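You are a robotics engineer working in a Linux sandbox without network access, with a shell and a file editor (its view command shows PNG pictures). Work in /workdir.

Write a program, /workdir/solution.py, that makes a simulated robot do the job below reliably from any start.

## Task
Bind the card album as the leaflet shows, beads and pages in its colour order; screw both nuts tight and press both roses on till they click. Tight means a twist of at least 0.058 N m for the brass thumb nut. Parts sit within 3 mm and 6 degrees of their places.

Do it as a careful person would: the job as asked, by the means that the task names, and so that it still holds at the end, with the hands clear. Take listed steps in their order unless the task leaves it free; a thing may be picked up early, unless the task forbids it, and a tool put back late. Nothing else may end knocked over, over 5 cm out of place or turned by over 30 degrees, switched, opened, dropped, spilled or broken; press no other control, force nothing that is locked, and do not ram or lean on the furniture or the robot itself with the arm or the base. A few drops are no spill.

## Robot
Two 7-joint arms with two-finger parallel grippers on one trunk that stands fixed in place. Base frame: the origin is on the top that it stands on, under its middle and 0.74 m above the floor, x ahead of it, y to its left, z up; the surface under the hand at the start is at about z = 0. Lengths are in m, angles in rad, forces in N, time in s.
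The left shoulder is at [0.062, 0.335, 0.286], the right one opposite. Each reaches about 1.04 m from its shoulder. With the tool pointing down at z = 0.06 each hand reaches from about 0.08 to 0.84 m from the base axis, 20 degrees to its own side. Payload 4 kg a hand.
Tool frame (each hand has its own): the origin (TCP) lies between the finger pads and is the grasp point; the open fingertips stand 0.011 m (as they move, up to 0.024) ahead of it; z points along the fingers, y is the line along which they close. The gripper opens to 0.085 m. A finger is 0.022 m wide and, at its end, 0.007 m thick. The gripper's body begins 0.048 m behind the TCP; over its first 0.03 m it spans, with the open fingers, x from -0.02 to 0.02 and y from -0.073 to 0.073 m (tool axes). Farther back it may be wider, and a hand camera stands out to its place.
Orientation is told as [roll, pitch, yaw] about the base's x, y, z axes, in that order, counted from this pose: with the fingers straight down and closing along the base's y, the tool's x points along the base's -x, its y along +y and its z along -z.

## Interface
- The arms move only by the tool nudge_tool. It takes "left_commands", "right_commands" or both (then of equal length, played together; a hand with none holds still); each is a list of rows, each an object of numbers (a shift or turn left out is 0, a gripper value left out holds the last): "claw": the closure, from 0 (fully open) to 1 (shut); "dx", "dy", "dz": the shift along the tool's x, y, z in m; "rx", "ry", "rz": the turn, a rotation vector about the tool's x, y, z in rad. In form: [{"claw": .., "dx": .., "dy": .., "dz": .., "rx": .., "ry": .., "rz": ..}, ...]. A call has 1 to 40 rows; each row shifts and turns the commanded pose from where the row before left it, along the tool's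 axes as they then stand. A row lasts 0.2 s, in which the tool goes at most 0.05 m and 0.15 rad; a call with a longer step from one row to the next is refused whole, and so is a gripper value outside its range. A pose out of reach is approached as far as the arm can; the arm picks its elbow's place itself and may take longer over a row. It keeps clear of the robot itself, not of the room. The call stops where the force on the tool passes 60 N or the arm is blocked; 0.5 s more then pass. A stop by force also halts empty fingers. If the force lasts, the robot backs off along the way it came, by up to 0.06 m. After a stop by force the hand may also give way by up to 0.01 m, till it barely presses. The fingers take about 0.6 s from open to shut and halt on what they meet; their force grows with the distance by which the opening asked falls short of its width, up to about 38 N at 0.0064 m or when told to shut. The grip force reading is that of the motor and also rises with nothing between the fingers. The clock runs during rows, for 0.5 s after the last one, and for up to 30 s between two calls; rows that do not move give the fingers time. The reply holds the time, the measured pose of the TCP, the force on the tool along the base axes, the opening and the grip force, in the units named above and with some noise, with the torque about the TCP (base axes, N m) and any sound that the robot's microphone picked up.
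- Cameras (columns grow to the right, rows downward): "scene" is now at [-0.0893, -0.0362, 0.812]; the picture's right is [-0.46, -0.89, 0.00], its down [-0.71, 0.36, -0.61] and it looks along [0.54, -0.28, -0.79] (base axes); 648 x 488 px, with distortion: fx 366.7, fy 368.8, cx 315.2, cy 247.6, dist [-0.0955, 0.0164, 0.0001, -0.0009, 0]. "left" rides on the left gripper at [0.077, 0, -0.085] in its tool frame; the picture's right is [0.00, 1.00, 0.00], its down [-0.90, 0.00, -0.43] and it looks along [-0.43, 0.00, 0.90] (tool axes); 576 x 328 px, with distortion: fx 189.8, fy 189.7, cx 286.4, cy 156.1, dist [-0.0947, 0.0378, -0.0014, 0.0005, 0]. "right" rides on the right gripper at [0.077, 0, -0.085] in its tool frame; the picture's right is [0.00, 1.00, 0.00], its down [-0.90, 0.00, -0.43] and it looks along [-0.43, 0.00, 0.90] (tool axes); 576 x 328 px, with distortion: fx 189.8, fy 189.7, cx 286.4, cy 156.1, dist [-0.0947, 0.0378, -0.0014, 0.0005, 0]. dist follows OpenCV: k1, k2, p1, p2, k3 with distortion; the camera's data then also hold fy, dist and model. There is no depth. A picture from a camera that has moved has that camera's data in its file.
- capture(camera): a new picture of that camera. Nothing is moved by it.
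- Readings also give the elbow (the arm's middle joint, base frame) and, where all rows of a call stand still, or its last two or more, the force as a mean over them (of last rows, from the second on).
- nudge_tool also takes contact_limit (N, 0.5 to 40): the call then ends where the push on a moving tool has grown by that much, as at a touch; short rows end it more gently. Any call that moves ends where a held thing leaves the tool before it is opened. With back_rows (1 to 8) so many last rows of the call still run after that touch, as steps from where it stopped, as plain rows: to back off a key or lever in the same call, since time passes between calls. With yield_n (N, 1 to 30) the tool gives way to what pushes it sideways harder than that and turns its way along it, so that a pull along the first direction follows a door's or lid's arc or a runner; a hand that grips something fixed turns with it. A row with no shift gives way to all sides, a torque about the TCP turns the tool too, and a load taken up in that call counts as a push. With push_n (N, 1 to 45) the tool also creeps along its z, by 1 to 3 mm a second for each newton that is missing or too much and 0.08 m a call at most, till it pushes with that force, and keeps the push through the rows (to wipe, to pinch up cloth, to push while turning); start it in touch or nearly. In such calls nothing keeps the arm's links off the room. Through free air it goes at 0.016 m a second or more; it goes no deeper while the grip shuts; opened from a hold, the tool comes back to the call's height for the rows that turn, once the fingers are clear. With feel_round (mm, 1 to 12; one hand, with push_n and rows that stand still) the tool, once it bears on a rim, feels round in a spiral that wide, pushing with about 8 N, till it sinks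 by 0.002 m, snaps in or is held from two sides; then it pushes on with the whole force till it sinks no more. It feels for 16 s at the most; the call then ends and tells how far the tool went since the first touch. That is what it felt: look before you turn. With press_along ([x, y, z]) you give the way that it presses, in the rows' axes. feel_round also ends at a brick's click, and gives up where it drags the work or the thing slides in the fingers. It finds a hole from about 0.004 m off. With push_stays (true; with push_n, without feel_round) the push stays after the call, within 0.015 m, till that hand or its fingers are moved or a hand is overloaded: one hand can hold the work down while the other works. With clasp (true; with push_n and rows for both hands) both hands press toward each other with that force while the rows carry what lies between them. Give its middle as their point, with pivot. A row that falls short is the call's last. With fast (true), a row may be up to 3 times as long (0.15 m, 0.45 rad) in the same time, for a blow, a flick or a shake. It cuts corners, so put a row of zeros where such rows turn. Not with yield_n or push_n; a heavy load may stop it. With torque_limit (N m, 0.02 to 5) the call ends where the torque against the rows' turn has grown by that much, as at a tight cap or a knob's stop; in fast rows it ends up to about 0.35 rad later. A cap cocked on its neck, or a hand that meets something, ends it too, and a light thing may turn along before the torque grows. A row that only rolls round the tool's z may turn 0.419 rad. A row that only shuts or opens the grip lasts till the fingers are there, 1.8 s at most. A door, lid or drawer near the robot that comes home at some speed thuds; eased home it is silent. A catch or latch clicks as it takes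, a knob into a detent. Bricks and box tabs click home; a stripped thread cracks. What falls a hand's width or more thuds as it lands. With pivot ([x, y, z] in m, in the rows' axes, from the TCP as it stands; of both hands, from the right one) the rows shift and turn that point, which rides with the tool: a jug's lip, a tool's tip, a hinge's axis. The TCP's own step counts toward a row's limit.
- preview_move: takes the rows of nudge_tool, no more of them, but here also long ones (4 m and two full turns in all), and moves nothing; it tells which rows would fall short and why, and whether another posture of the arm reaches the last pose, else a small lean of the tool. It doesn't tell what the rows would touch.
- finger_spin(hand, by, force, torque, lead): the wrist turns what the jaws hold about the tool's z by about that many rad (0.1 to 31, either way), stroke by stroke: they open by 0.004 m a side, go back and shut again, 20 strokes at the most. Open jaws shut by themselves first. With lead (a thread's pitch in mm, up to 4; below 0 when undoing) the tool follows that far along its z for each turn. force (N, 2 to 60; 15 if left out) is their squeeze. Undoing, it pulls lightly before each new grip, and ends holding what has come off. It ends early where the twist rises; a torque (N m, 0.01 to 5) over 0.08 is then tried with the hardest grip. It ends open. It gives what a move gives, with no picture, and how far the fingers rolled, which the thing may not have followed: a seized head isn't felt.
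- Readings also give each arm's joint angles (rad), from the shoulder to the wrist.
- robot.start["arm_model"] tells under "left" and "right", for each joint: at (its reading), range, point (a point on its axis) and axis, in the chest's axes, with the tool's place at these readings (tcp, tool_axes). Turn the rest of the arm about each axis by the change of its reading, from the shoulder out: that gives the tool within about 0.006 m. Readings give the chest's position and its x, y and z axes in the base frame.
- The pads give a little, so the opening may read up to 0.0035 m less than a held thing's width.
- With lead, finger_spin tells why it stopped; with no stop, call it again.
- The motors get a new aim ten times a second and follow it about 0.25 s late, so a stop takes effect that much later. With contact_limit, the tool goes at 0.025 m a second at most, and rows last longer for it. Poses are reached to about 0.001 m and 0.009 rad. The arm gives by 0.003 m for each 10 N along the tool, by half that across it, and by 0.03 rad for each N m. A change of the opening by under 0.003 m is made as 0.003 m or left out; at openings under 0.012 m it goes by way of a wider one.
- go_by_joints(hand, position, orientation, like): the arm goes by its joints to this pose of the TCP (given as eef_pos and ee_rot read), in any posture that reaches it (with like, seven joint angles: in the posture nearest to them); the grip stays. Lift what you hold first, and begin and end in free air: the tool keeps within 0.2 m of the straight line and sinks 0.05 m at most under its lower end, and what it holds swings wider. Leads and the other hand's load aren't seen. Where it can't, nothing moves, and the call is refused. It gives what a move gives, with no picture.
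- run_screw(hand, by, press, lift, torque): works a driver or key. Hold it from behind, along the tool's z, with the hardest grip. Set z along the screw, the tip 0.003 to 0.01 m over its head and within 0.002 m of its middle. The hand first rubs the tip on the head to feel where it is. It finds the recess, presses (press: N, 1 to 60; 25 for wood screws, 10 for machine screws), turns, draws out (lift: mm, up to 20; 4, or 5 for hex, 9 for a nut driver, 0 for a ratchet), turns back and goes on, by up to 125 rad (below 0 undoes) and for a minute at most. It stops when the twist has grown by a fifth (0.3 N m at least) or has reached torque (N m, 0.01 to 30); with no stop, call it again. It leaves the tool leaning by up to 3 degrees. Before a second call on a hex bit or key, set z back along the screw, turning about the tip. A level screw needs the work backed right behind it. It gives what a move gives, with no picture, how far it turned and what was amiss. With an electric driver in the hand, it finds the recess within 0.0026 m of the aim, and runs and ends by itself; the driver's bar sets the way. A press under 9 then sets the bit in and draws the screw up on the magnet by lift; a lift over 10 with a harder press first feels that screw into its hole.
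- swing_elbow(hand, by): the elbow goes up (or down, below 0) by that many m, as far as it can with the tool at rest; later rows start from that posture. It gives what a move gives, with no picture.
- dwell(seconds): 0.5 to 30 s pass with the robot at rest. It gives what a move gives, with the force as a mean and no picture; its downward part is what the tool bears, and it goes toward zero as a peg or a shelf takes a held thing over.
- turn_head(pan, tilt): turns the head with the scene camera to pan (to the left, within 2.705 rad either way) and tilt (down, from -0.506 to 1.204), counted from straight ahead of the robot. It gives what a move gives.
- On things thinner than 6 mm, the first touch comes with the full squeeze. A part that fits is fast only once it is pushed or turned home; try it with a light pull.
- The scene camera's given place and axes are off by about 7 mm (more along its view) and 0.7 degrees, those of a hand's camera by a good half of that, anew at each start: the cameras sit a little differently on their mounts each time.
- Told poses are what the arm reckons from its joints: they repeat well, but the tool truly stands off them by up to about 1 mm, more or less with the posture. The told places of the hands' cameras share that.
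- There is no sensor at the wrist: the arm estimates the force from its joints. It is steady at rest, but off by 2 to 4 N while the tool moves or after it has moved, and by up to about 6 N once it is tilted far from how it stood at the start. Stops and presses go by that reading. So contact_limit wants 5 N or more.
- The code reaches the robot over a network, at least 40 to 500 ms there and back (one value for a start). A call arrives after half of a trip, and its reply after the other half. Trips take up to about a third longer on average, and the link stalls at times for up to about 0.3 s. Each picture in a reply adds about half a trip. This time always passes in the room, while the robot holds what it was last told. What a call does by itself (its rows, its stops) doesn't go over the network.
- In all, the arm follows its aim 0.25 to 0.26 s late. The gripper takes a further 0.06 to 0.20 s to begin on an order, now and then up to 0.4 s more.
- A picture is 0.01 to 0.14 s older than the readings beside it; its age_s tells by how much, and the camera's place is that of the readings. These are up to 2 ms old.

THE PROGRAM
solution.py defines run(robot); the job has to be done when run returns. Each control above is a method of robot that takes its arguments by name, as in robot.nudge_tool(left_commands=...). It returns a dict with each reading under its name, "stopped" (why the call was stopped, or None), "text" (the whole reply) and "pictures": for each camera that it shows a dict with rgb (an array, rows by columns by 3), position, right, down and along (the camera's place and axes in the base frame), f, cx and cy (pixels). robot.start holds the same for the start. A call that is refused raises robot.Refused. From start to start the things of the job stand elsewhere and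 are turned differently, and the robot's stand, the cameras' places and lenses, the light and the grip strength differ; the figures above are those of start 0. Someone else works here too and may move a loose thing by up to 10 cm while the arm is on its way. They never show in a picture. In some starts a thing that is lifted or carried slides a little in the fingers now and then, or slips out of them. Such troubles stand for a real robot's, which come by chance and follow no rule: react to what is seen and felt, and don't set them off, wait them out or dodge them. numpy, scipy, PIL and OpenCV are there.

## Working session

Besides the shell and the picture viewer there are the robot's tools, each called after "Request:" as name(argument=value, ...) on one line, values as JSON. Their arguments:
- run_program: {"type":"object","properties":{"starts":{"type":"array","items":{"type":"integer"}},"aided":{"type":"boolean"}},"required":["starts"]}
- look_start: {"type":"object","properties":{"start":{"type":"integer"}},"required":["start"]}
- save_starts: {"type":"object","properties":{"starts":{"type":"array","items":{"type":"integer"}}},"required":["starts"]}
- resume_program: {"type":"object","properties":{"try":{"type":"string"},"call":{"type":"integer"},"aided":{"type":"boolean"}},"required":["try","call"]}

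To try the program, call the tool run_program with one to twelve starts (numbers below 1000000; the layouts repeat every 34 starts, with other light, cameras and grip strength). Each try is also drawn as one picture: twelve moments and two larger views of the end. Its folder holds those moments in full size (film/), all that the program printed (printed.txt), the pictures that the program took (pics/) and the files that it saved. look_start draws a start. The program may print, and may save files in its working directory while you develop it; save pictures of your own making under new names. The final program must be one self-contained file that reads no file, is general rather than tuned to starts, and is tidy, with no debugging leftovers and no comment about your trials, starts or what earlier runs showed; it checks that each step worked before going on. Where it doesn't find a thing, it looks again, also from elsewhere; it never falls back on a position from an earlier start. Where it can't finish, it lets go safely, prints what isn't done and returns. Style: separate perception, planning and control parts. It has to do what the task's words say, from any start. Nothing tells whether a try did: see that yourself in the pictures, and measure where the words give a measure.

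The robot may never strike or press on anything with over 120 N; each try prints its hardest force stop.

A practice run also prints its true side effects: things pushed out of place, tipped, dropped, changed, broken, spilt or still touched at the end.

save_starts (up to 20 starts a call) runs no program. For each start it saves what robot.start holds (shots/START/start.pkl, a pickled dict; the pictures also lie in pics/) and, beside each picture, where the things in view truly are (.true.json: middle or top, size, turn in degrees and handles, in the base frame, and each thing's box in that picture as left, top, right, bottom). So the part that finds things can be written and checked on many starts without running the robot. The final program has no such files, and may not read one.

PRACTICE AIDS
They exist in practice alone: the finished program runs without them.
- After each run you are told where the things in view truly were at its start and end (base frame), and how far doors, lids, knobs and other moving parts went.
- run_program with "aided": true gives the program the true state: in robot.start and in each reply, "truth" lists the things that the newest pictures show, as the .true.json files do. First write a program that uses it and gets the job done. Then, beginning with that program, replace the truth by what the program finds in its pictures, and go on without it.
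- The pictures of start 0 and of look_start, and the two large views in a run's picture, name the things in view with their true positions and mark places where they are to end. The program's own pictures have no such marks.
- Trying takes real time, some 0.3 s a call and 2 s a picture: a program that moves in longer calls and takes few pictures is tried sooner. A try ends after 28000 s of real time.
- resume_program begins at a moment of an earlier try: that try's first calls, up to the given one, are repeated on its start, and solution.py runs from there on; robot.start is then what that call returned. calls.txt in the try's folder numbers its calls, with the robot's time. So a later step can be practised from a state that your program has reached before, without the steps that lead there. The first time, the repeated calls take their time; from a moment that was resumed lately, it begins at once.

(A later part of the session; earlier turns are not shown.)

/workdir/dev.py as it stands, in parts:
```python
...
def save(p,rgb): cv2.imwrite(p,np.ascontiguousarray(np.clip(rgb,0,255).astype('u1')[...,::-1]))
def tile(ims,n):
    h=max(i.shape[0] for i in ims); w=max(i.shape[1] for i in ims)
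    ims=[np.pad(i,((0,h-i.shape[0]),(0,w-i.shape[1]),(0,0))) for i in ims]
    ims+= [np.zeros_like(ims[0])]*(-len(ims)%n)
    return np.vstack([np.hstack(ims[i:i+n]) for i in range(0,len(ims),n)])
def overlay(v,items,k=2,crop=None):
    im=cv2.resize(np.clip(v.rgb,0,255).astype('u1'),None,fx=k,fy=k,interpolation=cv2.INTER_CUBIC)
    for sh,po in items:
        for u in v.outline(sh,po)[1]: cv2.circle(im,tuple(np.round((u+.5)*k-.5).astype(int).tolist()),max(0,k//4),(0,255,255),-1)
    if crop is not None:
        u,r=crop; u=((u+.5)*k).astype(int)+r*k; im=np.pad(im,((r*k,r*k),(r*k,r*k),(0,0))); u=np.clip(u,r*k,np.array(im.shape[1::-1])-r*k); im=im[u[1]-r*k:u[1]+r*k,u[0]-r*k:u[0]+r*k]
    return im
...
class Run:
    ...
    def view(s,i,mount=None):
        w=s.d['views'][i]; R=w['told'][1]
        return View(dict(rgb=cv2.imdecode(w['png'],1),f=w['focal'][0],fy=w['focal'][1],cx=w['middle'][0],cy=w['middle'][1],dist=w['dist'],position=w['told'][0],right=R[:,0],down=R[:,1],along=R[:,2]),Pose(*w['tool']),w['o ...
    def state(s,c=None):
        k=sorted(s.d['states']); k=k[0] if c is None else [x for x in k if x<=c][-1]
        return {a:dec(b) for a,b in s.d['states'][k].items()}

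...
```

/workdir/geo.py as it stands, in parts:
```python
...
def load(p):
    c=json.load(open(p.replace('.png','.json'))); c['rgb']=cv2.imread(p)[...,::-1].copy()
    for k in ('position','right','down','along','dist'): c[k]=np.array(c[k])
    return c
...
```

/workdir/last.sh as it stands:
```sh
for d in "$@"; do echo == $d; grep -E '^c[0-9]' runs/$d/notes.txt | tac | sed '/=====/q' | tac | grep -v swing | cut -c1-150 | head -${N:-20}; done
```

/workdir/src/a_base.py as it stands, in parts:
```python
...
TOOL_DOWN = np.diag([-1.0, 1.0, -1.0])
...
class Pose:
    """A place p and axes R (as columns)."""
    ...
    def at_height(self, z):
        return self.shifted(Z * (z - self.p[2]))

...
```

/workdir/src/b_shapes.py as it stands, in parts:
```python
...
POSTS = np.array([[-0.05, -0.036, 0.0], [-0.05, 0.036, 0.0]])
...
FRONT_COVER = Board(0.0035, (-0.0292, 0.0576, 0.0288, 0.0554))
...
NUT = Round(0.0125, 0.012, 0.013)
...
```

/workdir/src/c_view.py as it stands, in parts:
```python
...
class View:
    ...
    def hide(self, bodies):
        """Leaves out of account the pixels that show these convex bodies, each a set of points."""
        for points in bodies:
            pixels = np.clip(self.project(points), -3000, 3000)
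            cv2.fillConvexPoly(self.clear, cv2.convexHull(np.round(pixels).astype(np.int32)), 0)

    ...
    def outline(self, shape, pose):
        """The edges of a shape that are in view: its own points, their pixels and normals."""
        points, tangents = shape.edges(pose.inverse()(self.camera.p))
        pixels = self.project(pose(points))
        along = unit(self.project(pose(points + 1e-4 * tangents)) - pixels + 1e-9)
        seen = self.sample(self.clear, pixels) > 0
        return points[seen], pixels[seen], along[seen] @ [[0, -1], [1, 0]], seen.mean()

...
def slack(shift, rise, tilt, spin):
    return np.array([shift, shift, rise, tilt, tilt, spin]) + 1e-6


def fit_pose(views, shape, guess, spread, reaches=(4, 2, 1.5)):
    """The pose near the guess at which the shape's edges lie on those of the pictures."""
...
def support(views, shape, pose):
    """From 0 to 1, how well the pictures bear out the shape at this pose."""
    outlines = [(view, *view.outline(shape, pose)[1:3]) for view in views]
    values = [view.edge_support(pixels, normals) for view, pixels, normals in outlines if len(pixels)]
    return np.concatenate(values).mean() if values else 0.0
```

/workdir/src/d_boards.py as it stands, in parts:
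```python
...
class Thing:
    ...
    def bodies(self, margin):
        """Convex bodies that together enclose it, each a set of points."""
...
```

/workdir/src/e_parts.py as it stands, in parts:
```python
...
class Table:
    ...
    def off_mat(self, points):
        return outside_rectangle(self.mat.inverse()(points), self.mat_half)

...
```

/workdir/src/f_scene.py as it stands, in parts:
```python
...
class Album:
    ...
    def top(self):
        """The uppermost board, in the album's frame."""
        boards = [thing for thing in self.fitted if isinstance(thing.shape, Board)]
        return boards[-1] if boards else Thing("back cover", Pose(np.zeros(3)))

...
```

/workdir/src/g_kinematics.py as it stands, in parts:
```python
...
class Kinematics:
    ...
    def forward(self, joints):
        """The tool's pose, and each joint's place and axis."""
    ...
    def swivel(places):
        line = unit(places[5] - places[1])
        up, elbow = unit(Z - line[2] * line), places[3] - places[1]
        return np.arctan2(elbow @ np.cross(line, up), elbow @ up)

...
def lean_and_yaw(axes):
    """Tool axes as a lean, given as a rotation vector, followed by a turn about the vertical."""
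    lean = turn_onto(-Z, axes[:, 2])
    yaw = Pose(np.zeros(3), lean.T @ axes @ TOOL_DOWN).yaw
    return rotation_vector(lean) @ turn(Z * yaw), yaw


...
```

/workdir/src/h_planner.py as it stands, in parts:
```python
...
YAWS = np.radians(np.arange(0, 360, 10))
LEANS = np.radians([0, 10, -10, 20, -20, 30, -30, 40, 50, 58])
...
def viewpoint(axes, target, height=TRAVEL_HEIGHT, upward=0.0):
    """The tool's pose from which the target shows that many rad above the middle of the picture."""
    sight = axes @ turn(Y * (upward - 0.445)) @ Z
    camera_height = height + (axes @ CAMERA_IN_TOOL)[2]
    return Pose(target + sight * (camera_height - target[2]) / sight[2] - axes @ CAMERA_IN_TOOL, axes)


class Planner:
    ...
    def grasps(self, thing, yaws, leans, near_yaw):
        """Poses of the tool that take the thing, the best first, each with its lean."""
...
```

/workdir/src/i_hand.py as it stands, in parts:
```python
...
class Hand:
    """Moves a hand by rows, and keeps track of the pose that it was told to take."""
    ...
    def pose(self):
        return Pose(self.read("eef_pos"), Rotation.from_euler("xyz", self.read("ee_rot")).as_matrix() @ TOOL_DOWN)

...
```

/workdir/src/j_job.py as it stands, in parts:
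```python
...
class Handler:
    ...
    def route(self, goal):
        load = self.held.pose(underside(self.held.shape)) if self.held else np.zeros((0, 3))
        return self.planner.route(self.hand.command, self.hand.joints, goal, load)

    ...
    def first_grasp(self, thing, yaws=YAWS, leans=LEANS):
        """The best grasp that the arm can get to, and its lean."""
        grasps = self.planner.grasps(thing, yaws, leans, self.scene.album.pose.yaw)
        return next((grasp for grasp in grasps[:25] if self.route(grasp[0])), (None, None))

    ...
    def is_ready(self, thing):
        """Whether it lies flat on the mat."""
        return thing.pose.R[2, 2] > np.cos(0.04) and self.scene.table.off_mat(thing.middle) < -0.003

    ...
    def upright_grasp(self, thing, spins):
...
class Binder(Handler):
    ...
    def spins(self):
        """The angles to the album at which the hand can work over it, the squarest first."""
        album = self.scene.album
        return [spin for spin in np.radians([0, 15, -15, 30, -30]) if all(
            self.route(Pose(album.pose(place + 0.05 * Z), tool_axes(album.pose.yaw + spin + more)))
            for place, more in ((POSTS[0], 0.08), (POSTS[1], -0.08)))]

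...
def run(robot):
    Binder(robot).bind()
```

```bash
cd /workdir; cat >> dev.py <<'E'

class FakeRobot:
    def __init__(s,reading): s.start=reading
def binder(name,c=None):
    r=Run(name); st=r.state(max(r.d['states']) if c is None else c); reading=[l[3] for l in r.log if l[0]<=st['call'] and 'right_eef_pos' in l[3]][-1]
    b=object.__new__(Binder); b.hand=Hand(FakeRobot(reading),'right'); b.hand.mount=st['mount']; b.hand.gains=st['gains']; b.hand.command=st['command']; b.kinematics=st['kin']; b.scene=st['scene']; b.planner=Planner(b.kinematics,b.scene); b.held=st['held']; b.steps=st['steps']; b.run=r
    return b
E
cat > t6.py <<'E'
from dev import *
for s in (200,201,202,203,204,207,208,211):
    b=binder(f'014_start{s}'); kind=b.steps[0][0]; K=b.kinematics
    print('==',s,kind,'joints',b.hand.joints,'swivel',K.swivel(K.forward(b.hand.joints)[1]).round(2),'spins',np.degrees(b.spins()))
    for t in b.scene.loose:
        if t.kind==kind:
            g=b.planner.grasps(t,YAWS,LEANS,b.scene.album.pose.yaw); ug=b.upright_grasp(t,b.spins()); fg=b.first_grasp(t)[0]
            print('  ',t.pose.p,np.degrees(t.pose.yaw).round(),'ready',b.is_ready(t),'grasps',len(g),'routable',sum(b.route(x[0]) is not None for x in g[:25]),ug is not None, fg and (np.degrees(lean_and_yaw(fg.R)[1]).round(),np.degrees(lean_and_yaw(fg.R)[0]).round()))
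            gr=ug or fg
            if gr: print('     view',[b.route(viewpoint(gr.R,t.middle,h,.2 if isinstance(t.shape,Board) else .1)) is not None for h in (.13,.17)])
E
python t6.py
```

```text
== 200 blue page joints [ 0.843  0.979  1.08   1.311  2.293 -1.34   0.227] swivel -0.85 spins [  0.  15. -15.  30. -30.]
   [ 0.2849 -0.2751  0.0059] -3.0 ready True grasps 206 routable 0 False None
== 201 green page joints [-0.117  0.764 -0.949  1.714 -2.424 -1.045  0.476] swivel 0.64 spins [  0.  15. -15.  30. -30.]
   [ 0.798  -0.0532  0.0059] -164.0 ready True grasps 85 routable 23 False (np.float64(40.0), array([ -0., -10.,   0.]))
     view [False, False]
== 202 front cover joints [ 0.833  0.96   1.047  1.311 -0.827  1.321 -2.911] swivel -0.82 spins [  0.  15. -15.  30. -30.]
   [ 0.5597 -0.3108  0.0101] 1.0 ready False grasps 0 routable 0 False None
== 203 pink bead joints [ 0.822  0.962  1.038  1.304 -0.815  1.316 -2.934] swivel -0.81 spins [  0.  15. -15.  30. -30.]
   [ 0.6905 -0.0208  0.    ] 0.0 ready False grasps 0 routable 0 False None
== 204 pink bead joints [ 0.806  0.934  0.967  1.304  2.382 -1.288  0.173] swivel -0.75 spins [  0.  15. -15.  30. -30.]
   [ 0.4232 -0.0214  0.    ] 0.0 ready False grasps 0 routable 0 False None
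   [0.8127 0.0718 0.    ] 0.0 ready False grasps 0 routable 0 False None
== 207 green page joints [-0.295  1.005 -0.82   1.077  0.691  1.316  1.216] swivel 0.7 spins [  0.  15. -15.  30. -30.]
   [ 0.6661 -0.2821  0.0099] -85.0 ready False grasps 0 routable 0 False None
== 208 pink bead joints [-0.136  1.042 -1.114  1.278  0.916  1.351  2.213] swivel 0.94 spins [  0.  15. -15.  30. -30.]
   [0.7242 0.0715 0.    ] 0.0 ready False grasps 0 routable 0 False None
   [ 0.7926 -0.3778  0.    ] 0.0 ready False grasps 0 routable 0 False None
== 211 white bead joints [-0.091  0.979 -0.965  1.271  0.794  1.283  2.262] swivel 0.79 spins [  0.  15. -15.  30. -30.]
   [ 0.8201 -0.3845  0.    ] 0.0 ready False grasps 0 routable 0 False None
```

```bash
cd /workdir; N=60 bash last.sh 014_start206; grep -B8 -A22 "lost white" runs/014_start208/notes.txt | grep -v swing | cut -c1-140; python - <<'E'
from dev import *
import collections
T=collections.Counter(); C=collections.Counter()
for s in (202,203,204,205,208,209,210,211):
    r=Run(f'014_start{s}'); t=0
    for n,name,k,d in r.log:
        if 't' in d:
            key=name if name!='nudge_tool' else ('gentle' if 'contact_limit' in k else 'nudge<=3' if k.get('right_commands',0)<=3 else 'nudge')
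            T[key]+=d['t']-t; C[key]+=1; t=d['t']
            if key=='nudge': T['rows']+=k.get('right_commands',0)*.2
for k in T: print(k,C[k],round(T[k]),round(T[k]/max(1,C[k]),1))
E
```

```text
== 014_start206
c136 p35 t291 ===== blue page 0
c138 p36 t295 examined blue page [ 0.2706 -0.2819  0.0061] 1.028 0.859
c138 p36 t295 bring near blue page 150.000 -10.000
c140 p37 t298 hover [-0.2171  0.2933  0.0937] 0.841 0.678
c142 p37 t303 gripped 0.022 [-18.82 -28.31  34.01] [-18.81 -28.41  34.06]
c150 p38 t320 examined blue page [ 0.6402 -0.2825  0.006 ] 1.037 0.887
c150 p38 t320 bring near blue page 110.000 0.000
c152 p39 t324 hover [-0.0913  0.4494  0.0893] 0.835 0.518
c154 p39 t329 gripped 0.022 [-38.45   1.53  27.18] [-38.45   0.95  27.18]
c161 p40 t341 examined blue page [ 0.6584 -0.2804  0.0061] 1.059 0.868
c161 p40 t341 bring near blue page 110.000 0.000
c163 p41 t345 hover [0.5195 0.3602 0.0518] 0.864 0.524
c165 p41 t350 gripped 0.022 [-38.52  -5.35  27.66] [-38.52  -5.29  27.65]
c172 p42 t361 examined blue page [ 0.6521 -0.283   0.0059] 1.036 0.878
c172 p42 t361 bring near blue page 110.000 0.000
c174 p43 t365 hover [0.0422 0.2104 0.1031] 0.843 0.512
c176 p43 t370 gripped 0.022 [-38.99   0.97  27.57] [-38.99   0.41  27.57]
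c183 p44 t382 examined blue page [ 0.6588 -0.2805  0.006 ] 1.041 0.879
c183 p44 t382 bring near blue page 110.000 0.000
c185 p45 t386 hover [-0.1044  0.0769  0.058 ] 0.849 0.524
c187 p45 t391 gripped 0.022 [-38.57  -5.69  27.77] [-38.57  -5.56  27.77]
c194 p46 t403 examined blue page [ 0.6524 -0.2825  0.0059] 1.038 0.867
c194 p46 t403 bring near blue page 110.000 0.000
c196 p47 t407 hover [-0.2186  0.2249  0.0713] 0.848 0.506
c198 p47 t412 gripped 0.022 [-38.68   0.72  28.13] [-38.68   0.8   28.12]
c199 p47 t414   stop: nudge_tool stopped in row 4 (right hand): the held thing left the tool; the comma [0.6661, -0.318, 0.1293] [-0.7, 1.0, -1.2]
c199 p47 t414 lost blue page [ 0.6661 -0.318   0.1293]
c199 p47 t414 search
c207 p51 t430 examined blue page [ 0.653  -0.2886  0.0057] 0.161 0.870
c207 p51 t430 bring near blue page 110.000 0.000
c209 p52 t434 hover [-0.2409  0.5252  0.1007] 0.853 0.518
c211 p52 t438 gripped 0.022 [-38.33   1.65  28.3 ] [-38.33   1.87  28.3 ]
c212 p52 t440   stop: nudge_tool stopped in row 4 (right hand): the held thing left the tool; the comma [0.6672, -0.3229, 0.1301] [0.3, -0.1, -2.1]
c212 p52 t440 lost blue page [ 0.6672 -0.3229  0.1301]
c212 p52 t440 search
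c220 p56 t456 examined blue page [ 0.654  -0.3005  0.0056] 0.188 0.874
c220 p56 t456 bring near blue page 110.000 0.000
c222 p57 t459 hover [-0.011   0.4902  0.1861] 0.857 0.506
c223 p57 t462 Traceback (most recent call last):
c223 p57 t462 end; cpu 33.145
c224 p57 t352 ===== white bead 0
c226 p58 t360 examined white bead [ 0.4547 -0.3948  0.0085] 89.954 0.636
c226 p58 t360 bring near white bead 90.000 0.000
c229 p59 t365 hover [-0.4471 -0.5231 -0.0215] 0.396 1.000
c229 p59 t365 flank [ 0.1  -0.17]
c231 p59 t368 gripped 0.016 [ 1.81 -0.   17.43] [ 1.81 -0.01 17.43]
c232 p59 t369   stop: nudge_tool stopped in row 4 (right hand): the held thing left the tool; the comma [0.4542, -0.3934, 0.1302] [0.0, 2.5,
c232 p59 t369 lost white bead [ 0.4542 -0.3934  0.1302]
c232 p59 t369 search
c250 p67 t406 examined white bead [ 0.4128 -0.3876 -0.    ] 0.000 0.858
c250 p67 t406 bring near white bead 90.000 0.000
c252 p68 t409 hover [-0.3549 -0.1056 -0.0195] 0.634 1.000
c252 p68 t409 flank [ 0.16 -0.25]
c254 p68 t412 gripped 0.016 [-9.47 -0.   25.43] [-9.47  0.01 25.43]
c258 p68 t419   stop: nudge_tool stopped in row 4 (right hand): the force on the tool changed by as muc [0.4111, -0.3498, 0.0319] [-0.7, 0.3
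c263 p69 t432 examined white bead [ 0.4126 -0.3402  0.006 ] 0.000 0.910
c266 p70 t437 hover [ 0.0728 -0.0244 -0.0245] 0.850 1.000
c266 p70 t437 flank [-0.02 -0.1 ]
c268 p70 t440 gripped 0.016 [ 0.4  -0.   25.74] [ 0.4   0.29 25.74]
c271 p71 t444 held [-0.2104  0.2356  0.0017] [-0.  0. -0.] 0.466
c271 p71 t444 posts 0.542 [-0.41 -0.19 -0.33 -0.19]
c272 p71 t445 lined up [-0.223  -0.4802  0.0545] [-1.9  -5.04 -3.5 ]
c276 p71 t454 threaded True 0.353 [0.5 0.3 4. ]
c280 p72 t457 album [0.8805 0.0386 0.    ] 6.391 [ 0.0665  0.0856 -0.1131] 0.007 0.704
c280 p72 t457 seated [ 0.05  0.19 -1.19] 0.754
c280 p72 t457 ===== white bead 1
nudge<=3 650 919 1.4
go_by_joints 8 76 9.5
nudge 900 2708 3.0
rows 0 1763 1762.6
swing_elbow 89 257 2.9
gentle 517 924 1.8
finger_spin 15 441 29.4
```

```bash
cd /workdir; python - <<'E'
from dev import *
r=Run('014_start209')
seen=set()
for l in r.log[::-1]:
    tr=l[3].get('truth') or []
    for x in (tr if isinstance(tr,list) else tr.values()):
        nm=str(x)[:30]
        if ('nut' in str(x) or 'rose' in str(x) or 'front' in str(x)) and l[0]>=362 and (nm,l[0]) not in seen and l[1]=='capture':
            print(l[0],x)
print(r.log[-1][3].keys())
ims=[overlay(r.view(i),[],3,(np.array([286.,165]),70)) for i in range(r.n-7,r.n)]+[overlay(r.view(92),[],3,(np.array([286.,215]),70))]
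save('v/a.png',tile(ims,4))
E
tail -3 runs/014_start209/calls.txt
```

```text
387 {'name': 'album front cover', 'centre': [0.56, -0.15, 0.078], 'size': [0.125, 0.12, 0.014], 'yaw': 0.0, 'tilt': 1, 'foot_top_z': [0.07, 0.085]}
385 {'name': 'album front cover', 'centre': [0.561, -0.15, 0.078], 'size': [0.125, 0.12, 0.014], 'yaw': 0.0, 'tilt': 1, 'foot_top_z': [0.07, 0.085]}
383 {'name': 'album front cover', 'centre': [0.561, -0.15, 0.077], 'size': [0.125, 0.12, 0.014], 'yaw': 1.0, 'tilt': 0, 'foot_top_z': [0.07, 0.084]}
381 {'name': 'album front cover', 'centre': [0.561, -0.15, 0.077], 'size': [0.125, 0.12, 0.014], 'yaw': 1.0, 'tilt': 0, 'foot_top_z': [0.07, 0.084]}
379 {'name': 'album front cover', 'centre': [0.562, -0.15, 0.077], 'size': [0.125, 0.12, 0.014], 'yaw': 1.0, 'tilt': 0, 'foot_top_z': [0.07, 0.084]}
377 {'name': 'album front cover', 'centre': [0.562, -0.15, 0.077], 'size': [0.125, 0.12, 0.014], 'yaw': 1.0, 'tilt': 0, 'foot_top_z': [0.07, 0.084]}
372 {'name': 'album front cover', 'centre': [0.561, -0.15, 0.077], 'size': [0.125, 0.12, 0.014], 'yaw': 1.0, 'tilt': 0, 'foot_top_z': [0.07, 0.084]}
367 {'name': 'album front cover', 'centre': [0.561, -0.15, 0.077], 'size': [0.125, 0.12, 0.014], 'yaw': 1.0, 'tilt': 0, 'foot_top_z': [0.07, 0.084]}
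365 {'name': 'album front cover', 'centre': [0.561, -0.15, 0.077], 'size': [0.125, 0.12, 0.014], 'yaw': 1.0, 'tilt': 0, 'foot_top_z': [0.07, 0.084]}
363 {'name': 'album front cover', 'centre': [0.561, -0.15, 0.077], 'size': [0.125, 0.12, 0.014], 'yaw': 1.0, 'tilt': 0, 'foot_top_z': [0.07, 0.084]}
dict_keys(['stopped', 'text', 'taken', 'truth'])
385 656.1 s capture
386 687.5 s finger_spin
387 687.6 s capture
```

View /workdir/v/a.png

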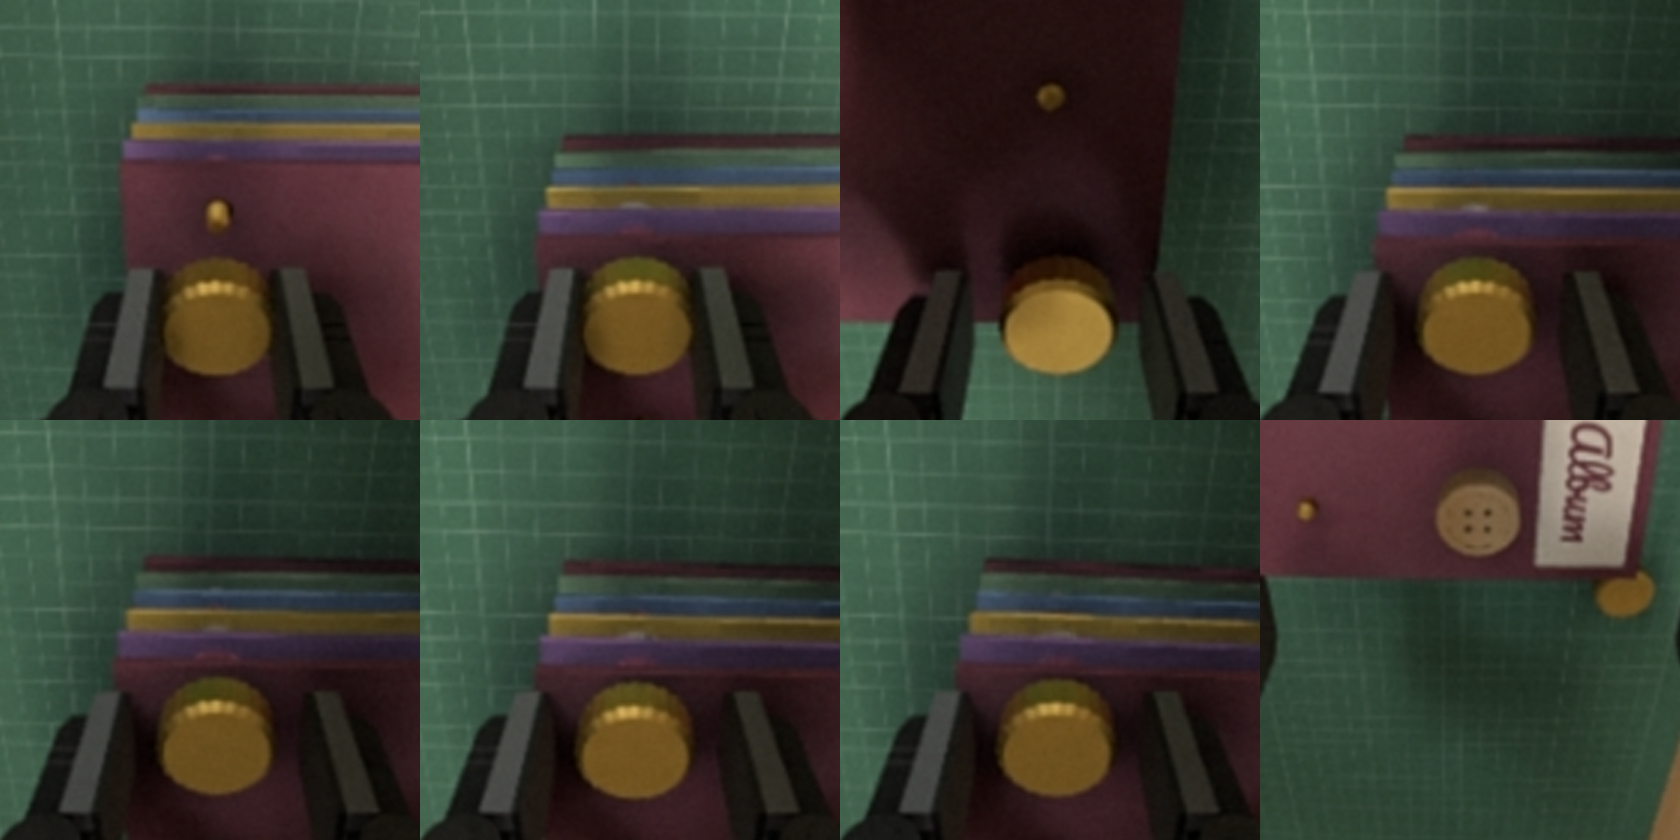

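```bash
cd /workdir; python - <<'E'
from dev import *
for s in (205,209,210):
    r=Run(f'014_start{s}'); st=r.state(10**6); al=st['scene'].album; print(s)
    for i in range(r.n-6,r.n):
        v=r.view(i); g=v.tool@Pose(np.array([0,0,.0255]),TOOL_DOWN)
        p=fit_pose([v],NUT,g,slack(.002,.003,0,0),(4,3,2,1.5))
        v2=r.view(i); v2.hide(Thing('nut',p).bodies(.001))
        c=fit_pose([v2],FRONT_COVER,al.pose@al.top().pose,slack(.003,.002,.02,.03))
        print('  nut',np.round(p.p*1e3,1),'tcp',np.round(v.tool.p*1e3,1),round(support([v],NUT,p),2),'cover hole',np.round(c(POSTS[0]+Z*.0035)*1e3,1),round(support([v2],FRONT_COVER,c),2), round(v2.outline(FRONT_COVER,c)[3],2))
E
```

```text
205
  nut [ 506.4 -184.3   80. ] tcp [ 507.6 -185.2  105.5] 0.62 cover hole [ 508.2 -183.3   73.9] 0.77 0.22
  nut [ 505.8 -183.8   76.6] tcp [ 506.  -184.6  104.9] 0.65 cover hole [ 507.1 -183.7   74.5] 0.8 0.73
  nut [ 506.2 -183.2   77.6] tcp [ 505.9 -183.   103.7] 0.72 cover hole [ 507.3 -182.3   74.8] 0.75 0.22
  nut [ 506.2 -182.5   76.4] tcp [ 505.6 -182.8  102.6] 0.7 cover hole [ 507.  -182.2   74. ] 0.71 0.22
  nut [ 505.1 -181.8   75.7] tcp [ 504.3 -182.1  102.7] 0.73 cover hole [ 506.1 -181.7   74.3] 0.71 0.21
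  nut [ 504.4 -182.    75. ] tcp [ 504.3 -182.9  101.5] 0.69 cover hole [ 505.8 -182.2   74.5] 0.72 0.21
209
  nut [ 510.9 -186.6   79.1] tcp [ 511.2 -186.7  104.8] 0.62 cover hole [ 512.1 -185.6   74.3] 0.73 0.26
  nut [ 511.  -187.3   78. ] tcp [ 510.9 -186.6  103.5] 0.6 cover hole [ 511.  -186.2   74.4] 0.78 0.73
  nut [ 510.2 -186.9   77.5] tcp [ 510.7 -186.8  103.1] 0.69 cover hole [ 511.5 -186.3   73.8] 0.71 0.28
  nut [ 510.2 -187.5   76.7] tcp [ 510.5 -187.   102.2] 0.71 cover hole [ 511.5 -186.7   73.5] 0.73 0.27
  nut [ 509.9 -187.    76.2] tcp [ 508.7 -186.6  101.6] 0.72 cover hole [ 511.3 -186.1   74. ] 0.7 0.22
  nut [ 508.6 -186.7   75. ] tcp [ 508.4 -186.7  100.7] 0.74 cover hole [ 510.  -186.1   74.3] 0.7 0.24
210
  nut [ 510.1 -186.1   80. ] tcp [ 510.5 -185.9  105.1] 0.6 cover hole [ 511.6 -185.2   74. ] 0.71 0.21
  nut [ 509.9 -186.9   79.1] tcp [ 510.3 -186.6  103.9] 0.68 cover hole [ 512.8 -185.8   73.8] 0.65 0.2
  nut [ 509.8 -186.8   77.1] tcp [ 509.9 -186.3  103.7] 0.72 cover hole [ 510.5 -186.    73.6] 0.7 0.21
  nut [ 508.5 -186.6   76.9] tcp [ 508.6 -185.7  103.3] 0.72 cover hole [ 509.8 -186.1   74.5] 0.66 0.19
  nut [ 507.9 -186.    76. ] tcp [ 507.1 -185.6  102.9] 0.75 cover hole [ 510.7 -185.5   74.2] 0.62 0.16
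  nut [ 506.7 -185.8   75.2] tcp [ 506.8 -185.4  102.3] 0.72 cover hole [ 509.6 -186.4   75.1] 0.55 0.14
```

```bash
cd /workdir; python - <<'E'
from dev import *
np.set_printoptions(precision=2,suppress=True,linewidth=200)
for s in (200,):
    r=Run(f'014_start{s}'); K=r.state()['kin']; t=0; j0=np.zeros(7)
    for n,name,k,d in r.log:
        if 't' in d:
            j=np.array(d['right_joint angles'])
            if np.abs(j-j0).max()>.35: print(n,name[:5],k.get('right_commands',k.get('by','')),round(d['t']-t,1),np.array(d['right_eef_pos']),np.degrees(d['right_ee_rot']).round(),j,'sw',round(K.swivel(K.forward(j)[1]),2))
            t=d['t']; j0=j
print(K.limits.T)
E
```

```text
1 nudge  3.4 [ 0.48 -0.4   0.34] [ 0. -0.  0.] [ 0.66  0.48  1.32  1.47 -0.46  1.54 -2.5 ] sw -0.64
2 go_by  13.2 [ 0.25 -0.19  0.2 ] [-0.  0. -0.] [-0.65  0.54 -1.76  2.24  0.61  1.1   1.7 ] sw 0.72
5 nudge 5 2.7 [ 0.41 -0.2   0.17] [-0.  0. -0.] [-0.49  0.79 -1.4   1.92  0.84  1.21  1.92] sw 0.89
7 nudge 5 2.9 [ 0.57 -0.2   0.17] [-0.  0. -0.] [-0.33  0.98 -1.25  1.4   0.93  1.41  2.22] sw 1.0
9 nudge 13 4.2 [ 0.55 -0.17  0.15] [ -0.  -0. -90.] [-0.18  0.82 -0.91  1.47  0.68  1.18  0.73] sw 0.66
11 nudge 15 4.7 [ 0.79 -0.2   0.17] [   0.   20. -179.] [ 0.03  0.96 -0.45  0.91  0.53  1.02 -0.44] sw 0.4
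15 nudge 5 2.7 [ 0.5  -0.2   0.17] [   0.    0. -179.] [-0.1   0.57 -0.59  1.66  0.36  1.02 -0.59] sw 0.34
17 nudge 21 12.3 [ 0.56 -0.12  0.19] [ -0.  69. -90.] [-0.79  1.64 -1.67  1.62  0.65  0.87  1.09] sw 1.7
19 swing 0.23133361603217878 7.9 [ 0.56 -0.12  0.19] [ -0.  69. -91.] [-0.64  1.08 -0.85  1.63 -0.63  0.88  2.13] sw 0.74
20 nudge 21 5.1 [ 0.6  -0.14  0.13] [-0. -0. -0.] [ 0.05  0.85 -0.58  1.28  0.48  1.15  2.47] sw 0.46
38 nudge 4 1.8 [ 0.6  -0.14  0.13] [-0. -0. -0.] [ 0.05  0.85 -0.59  1.28  0.48  1.15  2.46] sw 0.46
40 nudge 5 3.0 [ 0.72 -0.18  0.13] [-0. -0. -0.] [ 0.07  1.12 -0.56  0.64  0.51  1.46  2.74] sw 0.54
47 nudge 7 2.4 [ 0.52 -0.11  0.12] [ 0. -0.  0.] [ 0.09  0.74 -0.59  1.56  0.48  0.98  2.32] sw 0.42
59 nudge 7 3.5 [ 0.79 -0.11  0.13] [ -0. -30.   0.] [ 0.18  0.96 -0.39  1.11  0.77  0.73  2.32] sw 0.34
61 swing -0.03366539720875189 3.0 [ 0.79 -0.11  0.13] [ -0. -30.   0.] [ 0.04  1.04 -0.75  1.1   1.14  0.88  2.16] sw 0.66
62 nudge 5 2.1 [ 0.87 -0.1   0.06] [ -0. -30.   0.] [ 0.14  1.32 -0.77  0.66  1.12  0.93  2.4 ] sw 0.76
67 nudge 31 8.4 [ 0.7  -0.12  0.05] [ -0. -30. 100.] [ 0.12  1.17  0.09  0.83  2.5  -1.26  1.9 ] sw -0.06
71 swing -0.0322537067216494 2.6 [ 0.7  -0.12  0.13] [ -0. -30. 100.] [ 0.33  1.15  0.78  0.79  1.95 -1.6   1.98] sw -0.69
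79 nudge 15 3.9 [ 0.62 -0.14  0.16] [ 0.  0. -0.] [ 0.85  1.09  1.35  1.17  2.1  -1.57  0.27] sw -1.14
81 swing 0.061771596218816616 2.8 [ 0.62 -0.14  0.16] [ 0.  0. -0.] [ 0.74  0.92  0.94  1.17  2.43 -1.38  0.11] sw -0.73
102 nudge 6 2.3 [ 0.52 -0.19  0.12] [-0. -0. -0.] [ 0.87  0.77  0.95  1.69  2.44 -1.06  0.3 ] sw -0.63
111 nudge 5 2.0 [ 0.6  -0.14  0.13] [-0. -0.  0.] [ 0.79  0.9   0.9   1.32  2.44 -1.25  0.14] sw -0.68
113 nudge 7 3.3 [ 0.45 -0.29  0.13] [ 0. -0.  0.] [ 0.79  0.58  1.    1.99  2.52 -0.91  0.55] sw -0.52
121 nudge 7 2.4 [ 0.52 -0.11  0.12] [-0. -0.  0.] [ 1.05  0.91  1.14  1.59  2.27 -1.22  0.26] sw -0.84
[[-3.05 -2.2  -3.05  0.03 -3.05 -2.04 -3.05]
 [ 3.05  2.2   3.05  2.53  3.05  2.04  3.05]]
```

```bash
cd /workdir; cat > t6.py <<'E'
from dev import *
b=binder('014_start206'); K=b.kinematics
b.hand.command=b.hand.command.at_height(.13)
t=[t for t in b.scene.loose if t.kind=='blue page'][0]
print(t.pose.p,np.degrees(t.pose.yaw),b.hand.joints,np.degrees(b.spins()), np.degrees(b.scene.album.pose.yaw))
for sp in np.radians([0,15,-15,30,-30]):
    g=b.planner.grasps(t,[t.pose.yaw+sp],[0.],0); print(len(g), g and b.route(g[0][0]) is not None)
b=binder('014_start207')
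print([(t.kind,t.pose.p.round(3)) for t in b.scene.loose if isinstance(t.shape,Board)])
for c in sorted(b.run.d['states']): print(c,[(t.kind[:6]) for t in b.run.state(c)['scene'].loose if isinstance(t.shape,Board)])
b=binder('014_start202')
for c in sorted(b.run.d['states']): print(c,[(t.pose.p.round(4),round(t.pose.tilt,3)) for t in b.run.state(c)['scene'].loose if t.kind=='front cover'])
b=binder('014_start204'); print(b.scene.table.mat.p,b.scene.table.mat.yaw,b.scene.table.mat_half,b.scene.table.off_mat(np.array([0.4232,-0.0214,0])))
for s in range(200,212):
    tb=Run(f'014_start{s}').state()['scene'].table; print(s,tb.mat.p,round(tb.mat.yaw,4),tb.mat_half)
E
python t6.py
```

```text
[ 0.654  -0.3005  0.0056] -82.89060643007653 [-0.243  1.049 -0.515  1.166 -2.628 -1.051  1.607] [  0.  15. -15.  30. -30.] 109.54735239276268
1 False
1 False
1 False
1 False
1 False
[('yellow page', array([ 0.335, -0.115,  0.005])), ('blue page', array([ 0.261, -0.277,  0.006])), ('purple page', array([ 0.88 , -0.302,  0.006])), ('front cover', array([ 0.616, -0.337,  0.001])), ('green page', array([ 0.666, -0.282,  0.01 ]))]
21 ['yellow', 'green ', 'blue p', 'purple', 'front ']
41 ['yellow', 'green ', 'blue p', 'purple', 'front ']
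60 ['yellow', 'green ', 'blue p', 'purple', 'front ']
74 ['yellow', 'blue p', 'purple', 'front ', 'green ']
21 [(array([ 0.5597, -0.3108,  0.0101]), np.float64(0.104))]
40 [(array([ 0.5597, -0.3108,  0.0101]), np.float64(0.104))]
58 [(array([ 0.5597, -0.3108,  0.0101]), np.float64(0.104))]
107 [(array([ 0.5597, -0.3108,  0.0101]), np.float64(0.104))]
126 [(array([ 0.5597, -0.3108,  0.0101]), np.float64(0.104))]
144 [(array([ 0.5597, -0.3108,  0.0101]), np.float64(0.104))]
180 [(array([ 0.5597, -0.3108,  0.0101]), np.float64(0.104))]
199 [(array([ 0.5597, -0.3108,  0.0101]), np.float64(0.104))]
218 [(array([ 0.5597, -0.3108,  0.0101]), np.float64(0.104))]
240 [(array([ 0.5597, -0.3108,  0.0101]), np.float64(0.104))]
259 [(array([ 0.5597, -0.3108,  0.0101]), np.float64(0.104))]
278 [(array([ 0.5597, -0.3108,  0.0101]), np.float64(0.104))]
314 [(array([ 0.5597, -0.3108,  0.0101]), np.float64(0.104))]
333 [(array([ 0.5597, -0.3108,  0.0101]), np.float64(0.104))]
351 [(array([ 0.5597, -0.3108,  0.0101]), np.float64(0.104))]
[ 0.5596 -0.1998  0.    ] 0.0 [0.3491 0.1777] 0.0006000147819519019
200 [ 0.5595 -0.2005  0.    ] 0.0 [0.349  0.1785]
201 [ 0.4705 -0.2018  0.    ] 0.0115 [0.3497 0.1789]
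202 [ 0.5602 -0.2005  0.    ] 0.0 [0.3482 0.177 ]
203 [ 0.5619 -0.2006  0.    ] -0.0194 [0.3489 0.1785]
204 [ 0.5596 -0.1998  0.    ] 0.0 [0.3491 0.1777]
205 [ 0.5591 -0.199   0.    ] 0.0 [0.3486 0.1785]
206 [ 0.5685 -0.2014  0.    ] 0.0174 [0.349  0.1787]
207 [ 0.6102 -0.2005  0.    ] 0.0 [0.3487 0.177 ]
208 [ 0.5549 -0.1976  0.    ] 0.0123 [0.349 0.178]
209 [ 0.559  -0.2005  0.    ] 0.0 [0.3485 0.1785]
210 [ 0.5588 -0.2     0.    ] 0.0024 [0.3487 0.1783]
211 [ 0.554  -0.1967  0.    ] -0.01 [0.3483 0.1789]
```

```bash
cd /workdir; cat > stats.py <<'E'
import re,sys,glob,numpy as np,collections
np.set_printoptions(precision=2,suppress=True,linewidth=200)
num=lambda s:[float(x) for x in re.findall(r'-?\d+\.?\d*(?:e-?\d+)?',s)]
S=collections.defaultdict(list)
for f in sorted(glob.glob(f'runs/{sys.argv[1]}*/notes.txt')):
    kind=None; first=True
    for l in open(f):
        m=re.match(r'c(\d+) p(-?\d+) t(\d+) +(\S+) ?(.*)',l)
        if not m: continue
        c,p,t,w,rest=m.groups(); tag=f.split('/')[1][-3:]+':'+c+'/'+p
        if w=='=====': kind=rest[:-2]; kind='page' if 'page' in kind else kind
        if w=='gripped': first=True
        if w=='held': S['held1' if first else 'held2',kind].append((tag,num(rest))); first=False
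        if w in('hover','posts','seated','holes'): S[w,kind].append((tag,num(rest)))
        if w=='album' and kind and len(num(rest))==9: S[w,'all'].append((tag,num(rest)))
        if w=='threaded': S[w,kind].append((tag,num(rest)))
for k in sorted(S,key=str):
    A=np.array([v for _,v in S[k]]); print(k,len(A),'\n   min',A.min(0),'med',np.median(A,0),'max',A.max(0))
E
python stats.py 014; python - <<'E'
import json,glob
out=[]
for i in range(34):
    for f in glob.glob(f'/workdir/shots/{i}/**/*.true.json',recursive=True):
        d=json.load(open(f)); d=d if isinstance(d,list) else d.get('things',d)
        b=[x for x in d if 'back' in x['name']]
        if b: out.append((i,b[0]['yaw'],b[0]['centre'][:2])); break
print(out)
E
```

```text
('album', 'all') 122 
   min [-0.83 -0.73  0.   -9.49 -0.65 -0.8  -0.61  0.    0.58] med [ 0.22  0.03  0.    0.38  0.   -0.17  0.18  0.    0.76] max [ 1.11  0.7   0.   10.89  0.71  0.89  0.62  0.01  0.86]
('held1', 'front cover') 3 
   min [-0.22 -0.3   0.24  2.37 -1.71 -3.44  0.82] med [ 0.14 -0.12  0.49  3.99  0.74 -3.17  0.86] max [ 0.22  0.53  0.53 11.15  1.37 -0.77  0.87]
('held1', 'nut') 3 
   min [-0.03  0.13  0.01  0.   -0.    0.    0.55] med [-0.    0.15  0.01  0.    0.    0.    0.61] max [ 0.34  0.6   0.54  0.   -0.    0.    0.63]
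('held1', 'page') 33 
   min [-1.41 -0.32 -0.32 -8.43 -4.   -8.26  0.85] med [-0.08  0.21  0.59 -1.46  0.51 -0.63  0.89] max [1.82 1.01 2.36 6.74 7.9  8.02 0.92]
('held1', 'pink bead') 51 
   min [-0.54 -0.24 -0.09  0.   -0.    0.    0.46] med [0.12 0.25 0.51 0.   0.   0.   0.6 ] max [ 1.17  0.91  1.27  0.   -0.    0.    0.72]
('held1', 'white bead') 35 
   min [-0.26 -0.2   0.   -0.    0.   -0.    0.37] med [0.18 0.24 0.39 0.   0.   0.   0.51] max [ 0.82  0.92  1.09 -0.    0.   -0.    0.74]
('held2', 'front cover') 9 
   min [-0.56 -0.3  -0.4  -5.63 -2.67 -2.03  0.79] med [-0.04  0.02 -0.09 -0.18  1.05 -0.25  0.81] max [0.41 0.58 0.44 3.01 6.88 0.86 0.85]
('held2', 'page') 99 
   min [ -0.7   -0.52  -0.92  -8.21 -53.83  -7.8    0.81] med [ 0.01 -0.   -0.01  0.09 -0.11 -0.01  0.87] max [0.55 0.44 1.36 9.15 8.59 3.6  0.91]
('holes', 'front cover') 6 
   min [-12.47 -12.13] med [-9.55 -9.17] max [-6.14 -5.89]
('holes', 'page') 66 
   min [-18.04 -18.19] med [-10.6  -10.66] max [-5.7  -5.41]
('hover', 'front cover') 3 
   min [ 0.01 -0.09 -0.02  0.81  0.92] med [ 0.18 -0.07  0.    0.82  0.92] max [0.22 0.3  0.13 0.85 0.92]
('hover', 'nut') 3 
   min [-1.01 -0.53 -0.03  0.69  1.  ] med [-0.02 -0.19 -0.02  0.7   1.  ] max [ 0.27  1.62 -0.01  0.76  1.  ]
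('hover', 'page') 68 
   min [-1.02 -1.   -0.43  0.66  0.32] med [0.01 0.21 0.06 0.87 0.9 ] max [0.72 0.95 0.39 0.94 1.  ]
('hover', 'pink bead') 61 
   min [-0.53 -0.35 -0.03  0.1   1.  ] med [ 0.12  0.19 -0.01  0.85  1.  ] max [0.66 0.52 0.05 0.9  1.  ]
('hover', 'white bead') 44 
   min [-0.72 -0.59 -0.04  0.4   1.  ] med [ 0.1   0.1  -0.01  0.91  1.  ] max [0.8  0.93 0.02 0.94 1.  ]
('posts', 'front cover') 3 
   min [ 0.68 -0.19  0.04 -0.16  0.04] med [ 0.71 -0.12  0.07 -0.01  0.07] max [ 0.73  0.03  0.16 -0.01  0.16]
('posts', 'nut') 3 
   min [ 0.55  0.08 -0.13  0.08 -0.13] med [0.62 0.15 0.   0.18 0.  ] max [0.69 0.22 0.01 0.5  0.01]
('posts', 'page') 33 
   min [ 0.63 -0.34 -0.56 -0.31 -0.56] med [0.77 0.02 0.05 0.02 0.05] max [0.85 0.54 0.53 0.55 0.53]
('posts', 'pink bead') 51 
   min [ 0.46 -0.93 -0.66 -0.9  -0.66] med [ 0.65 -0.12 -0.06 -0.16 -0.06] max [0.73 0.24 0.26 0.14 0.26]
('posts', 'white bead') 35 
   min [ 0.42 -0.53 -0.85 -0.9  -0.85] med [ 0.64 -0.11 -0.03 -0.14 -0.03] max [0.76 0.37 0.43 0.59 0.43]
('seated', 'front cover') 3 
   min [ 0.12  0.52 -0.13  0.79] med [0.23 0.59 0.04 0.82] max [0.62 0.85 0.28 0.83]
('seated', 'page') 33 
   min [-0.6  -0.75 -0.11  0.87] med [ 0.08 -0.18  0.39  0.89] max [0.58 0.47 0.8  0.92]
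('seated', 'pink bead') 51 
   min [-0.86 -0.75 -1.14  0.67] med [-0.07 -0.05 -0.06  0.72] max [0.49 0.45 1.34 0.84]
('seated', 'white bead') 35 
   min [-0.85 -0.68 -1.19  0.68] med [-0.11 -0.08 -0.09  0.75] max [0.56 0.46 0.75 0.86]
('threaded', 'front cover') 3 
   min [-0.19 -0.9  -0.7  -0.8 ] med [ 0.05 -0.1  -0.5   1.  ] max [ 0.17  1.   -0.3   1.5 ]
('threaded', 'page') 33 
   min [-0.13 -1.6  -2.2   0.2 ] med [ 0.49 -0.1   0.    2.7 ] max [1.02 2.5  1.5  4.7 ]
('threaded', 'pink bead') 51 
   min [-0.78 -2.2  -2.7   0.  ] med [ 0.42  0.   -0.2   2.7 ] max [1.35 1.8  1.7  7.5 ]
('threaded', 'white bead') 35 
   min [-0.25 -2.1  -2.1   0.4 ] med [ 0.4  0.  -0.4  2.9] max [1.22 3.   2.5  5.7 ]
[(0, 0.0, [0.56, -0.15]), (1, 0.0, [0.56, -0.15]), (2, 109.0, [0.524, -0.153]), (3, 0.0, [0.61, -0.15]), (4, 1.0, [0.553, -0.147]), (5, 0.0, [0.56, -0.15]), (6, 0.0, [0.56, -0.15]), (7, -1.0, [0.556, -0.148]), (8, 0.0, [0.56, -0.15]), (9, 0.0, [0.56, -0.15]), (10, -1.0, [0.57, -0.152]), (11, -92.0, [0.534, -0.17]), (12, -1.0, [0.563, -0.152]), (13, 0.0, [0.56, -0.15]), (14, -1.0, [0.559, -0.15]), (15, 0.0, [0.56, -0.15]), (16, -2.0, [0.563, -0.154]), (17, 0.0, [0.56, -0.15]), (18, 0.0, [0.56, -0.15]), (19, 0.0, [0.56, -0.15]), (20, 0.0, [0.56, -0.15]), (21, 0.0, [0.56, -0.15]), (22, 66.0, [0.525, -0.146]), (23, 0.0, [0.56, -0.15]), (24, 0.0, [0.56, -0.15]), (25, -1.0, [0.566, -0.149]), (26, 2.0, [0.557, -0.148]), (27, 0.0, [0.572, -0.155]), (28, -76.0, [0.532, -0.149]), (29, -90.0, [0.581, -0.153]), (30, 0.0, [0.56, -0.15]), (31, 89.0, [0.485, -0.165]), (32, 0.0, [0.56, -0.15]), (33, -1.0, [0.562, -0.151])]
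```

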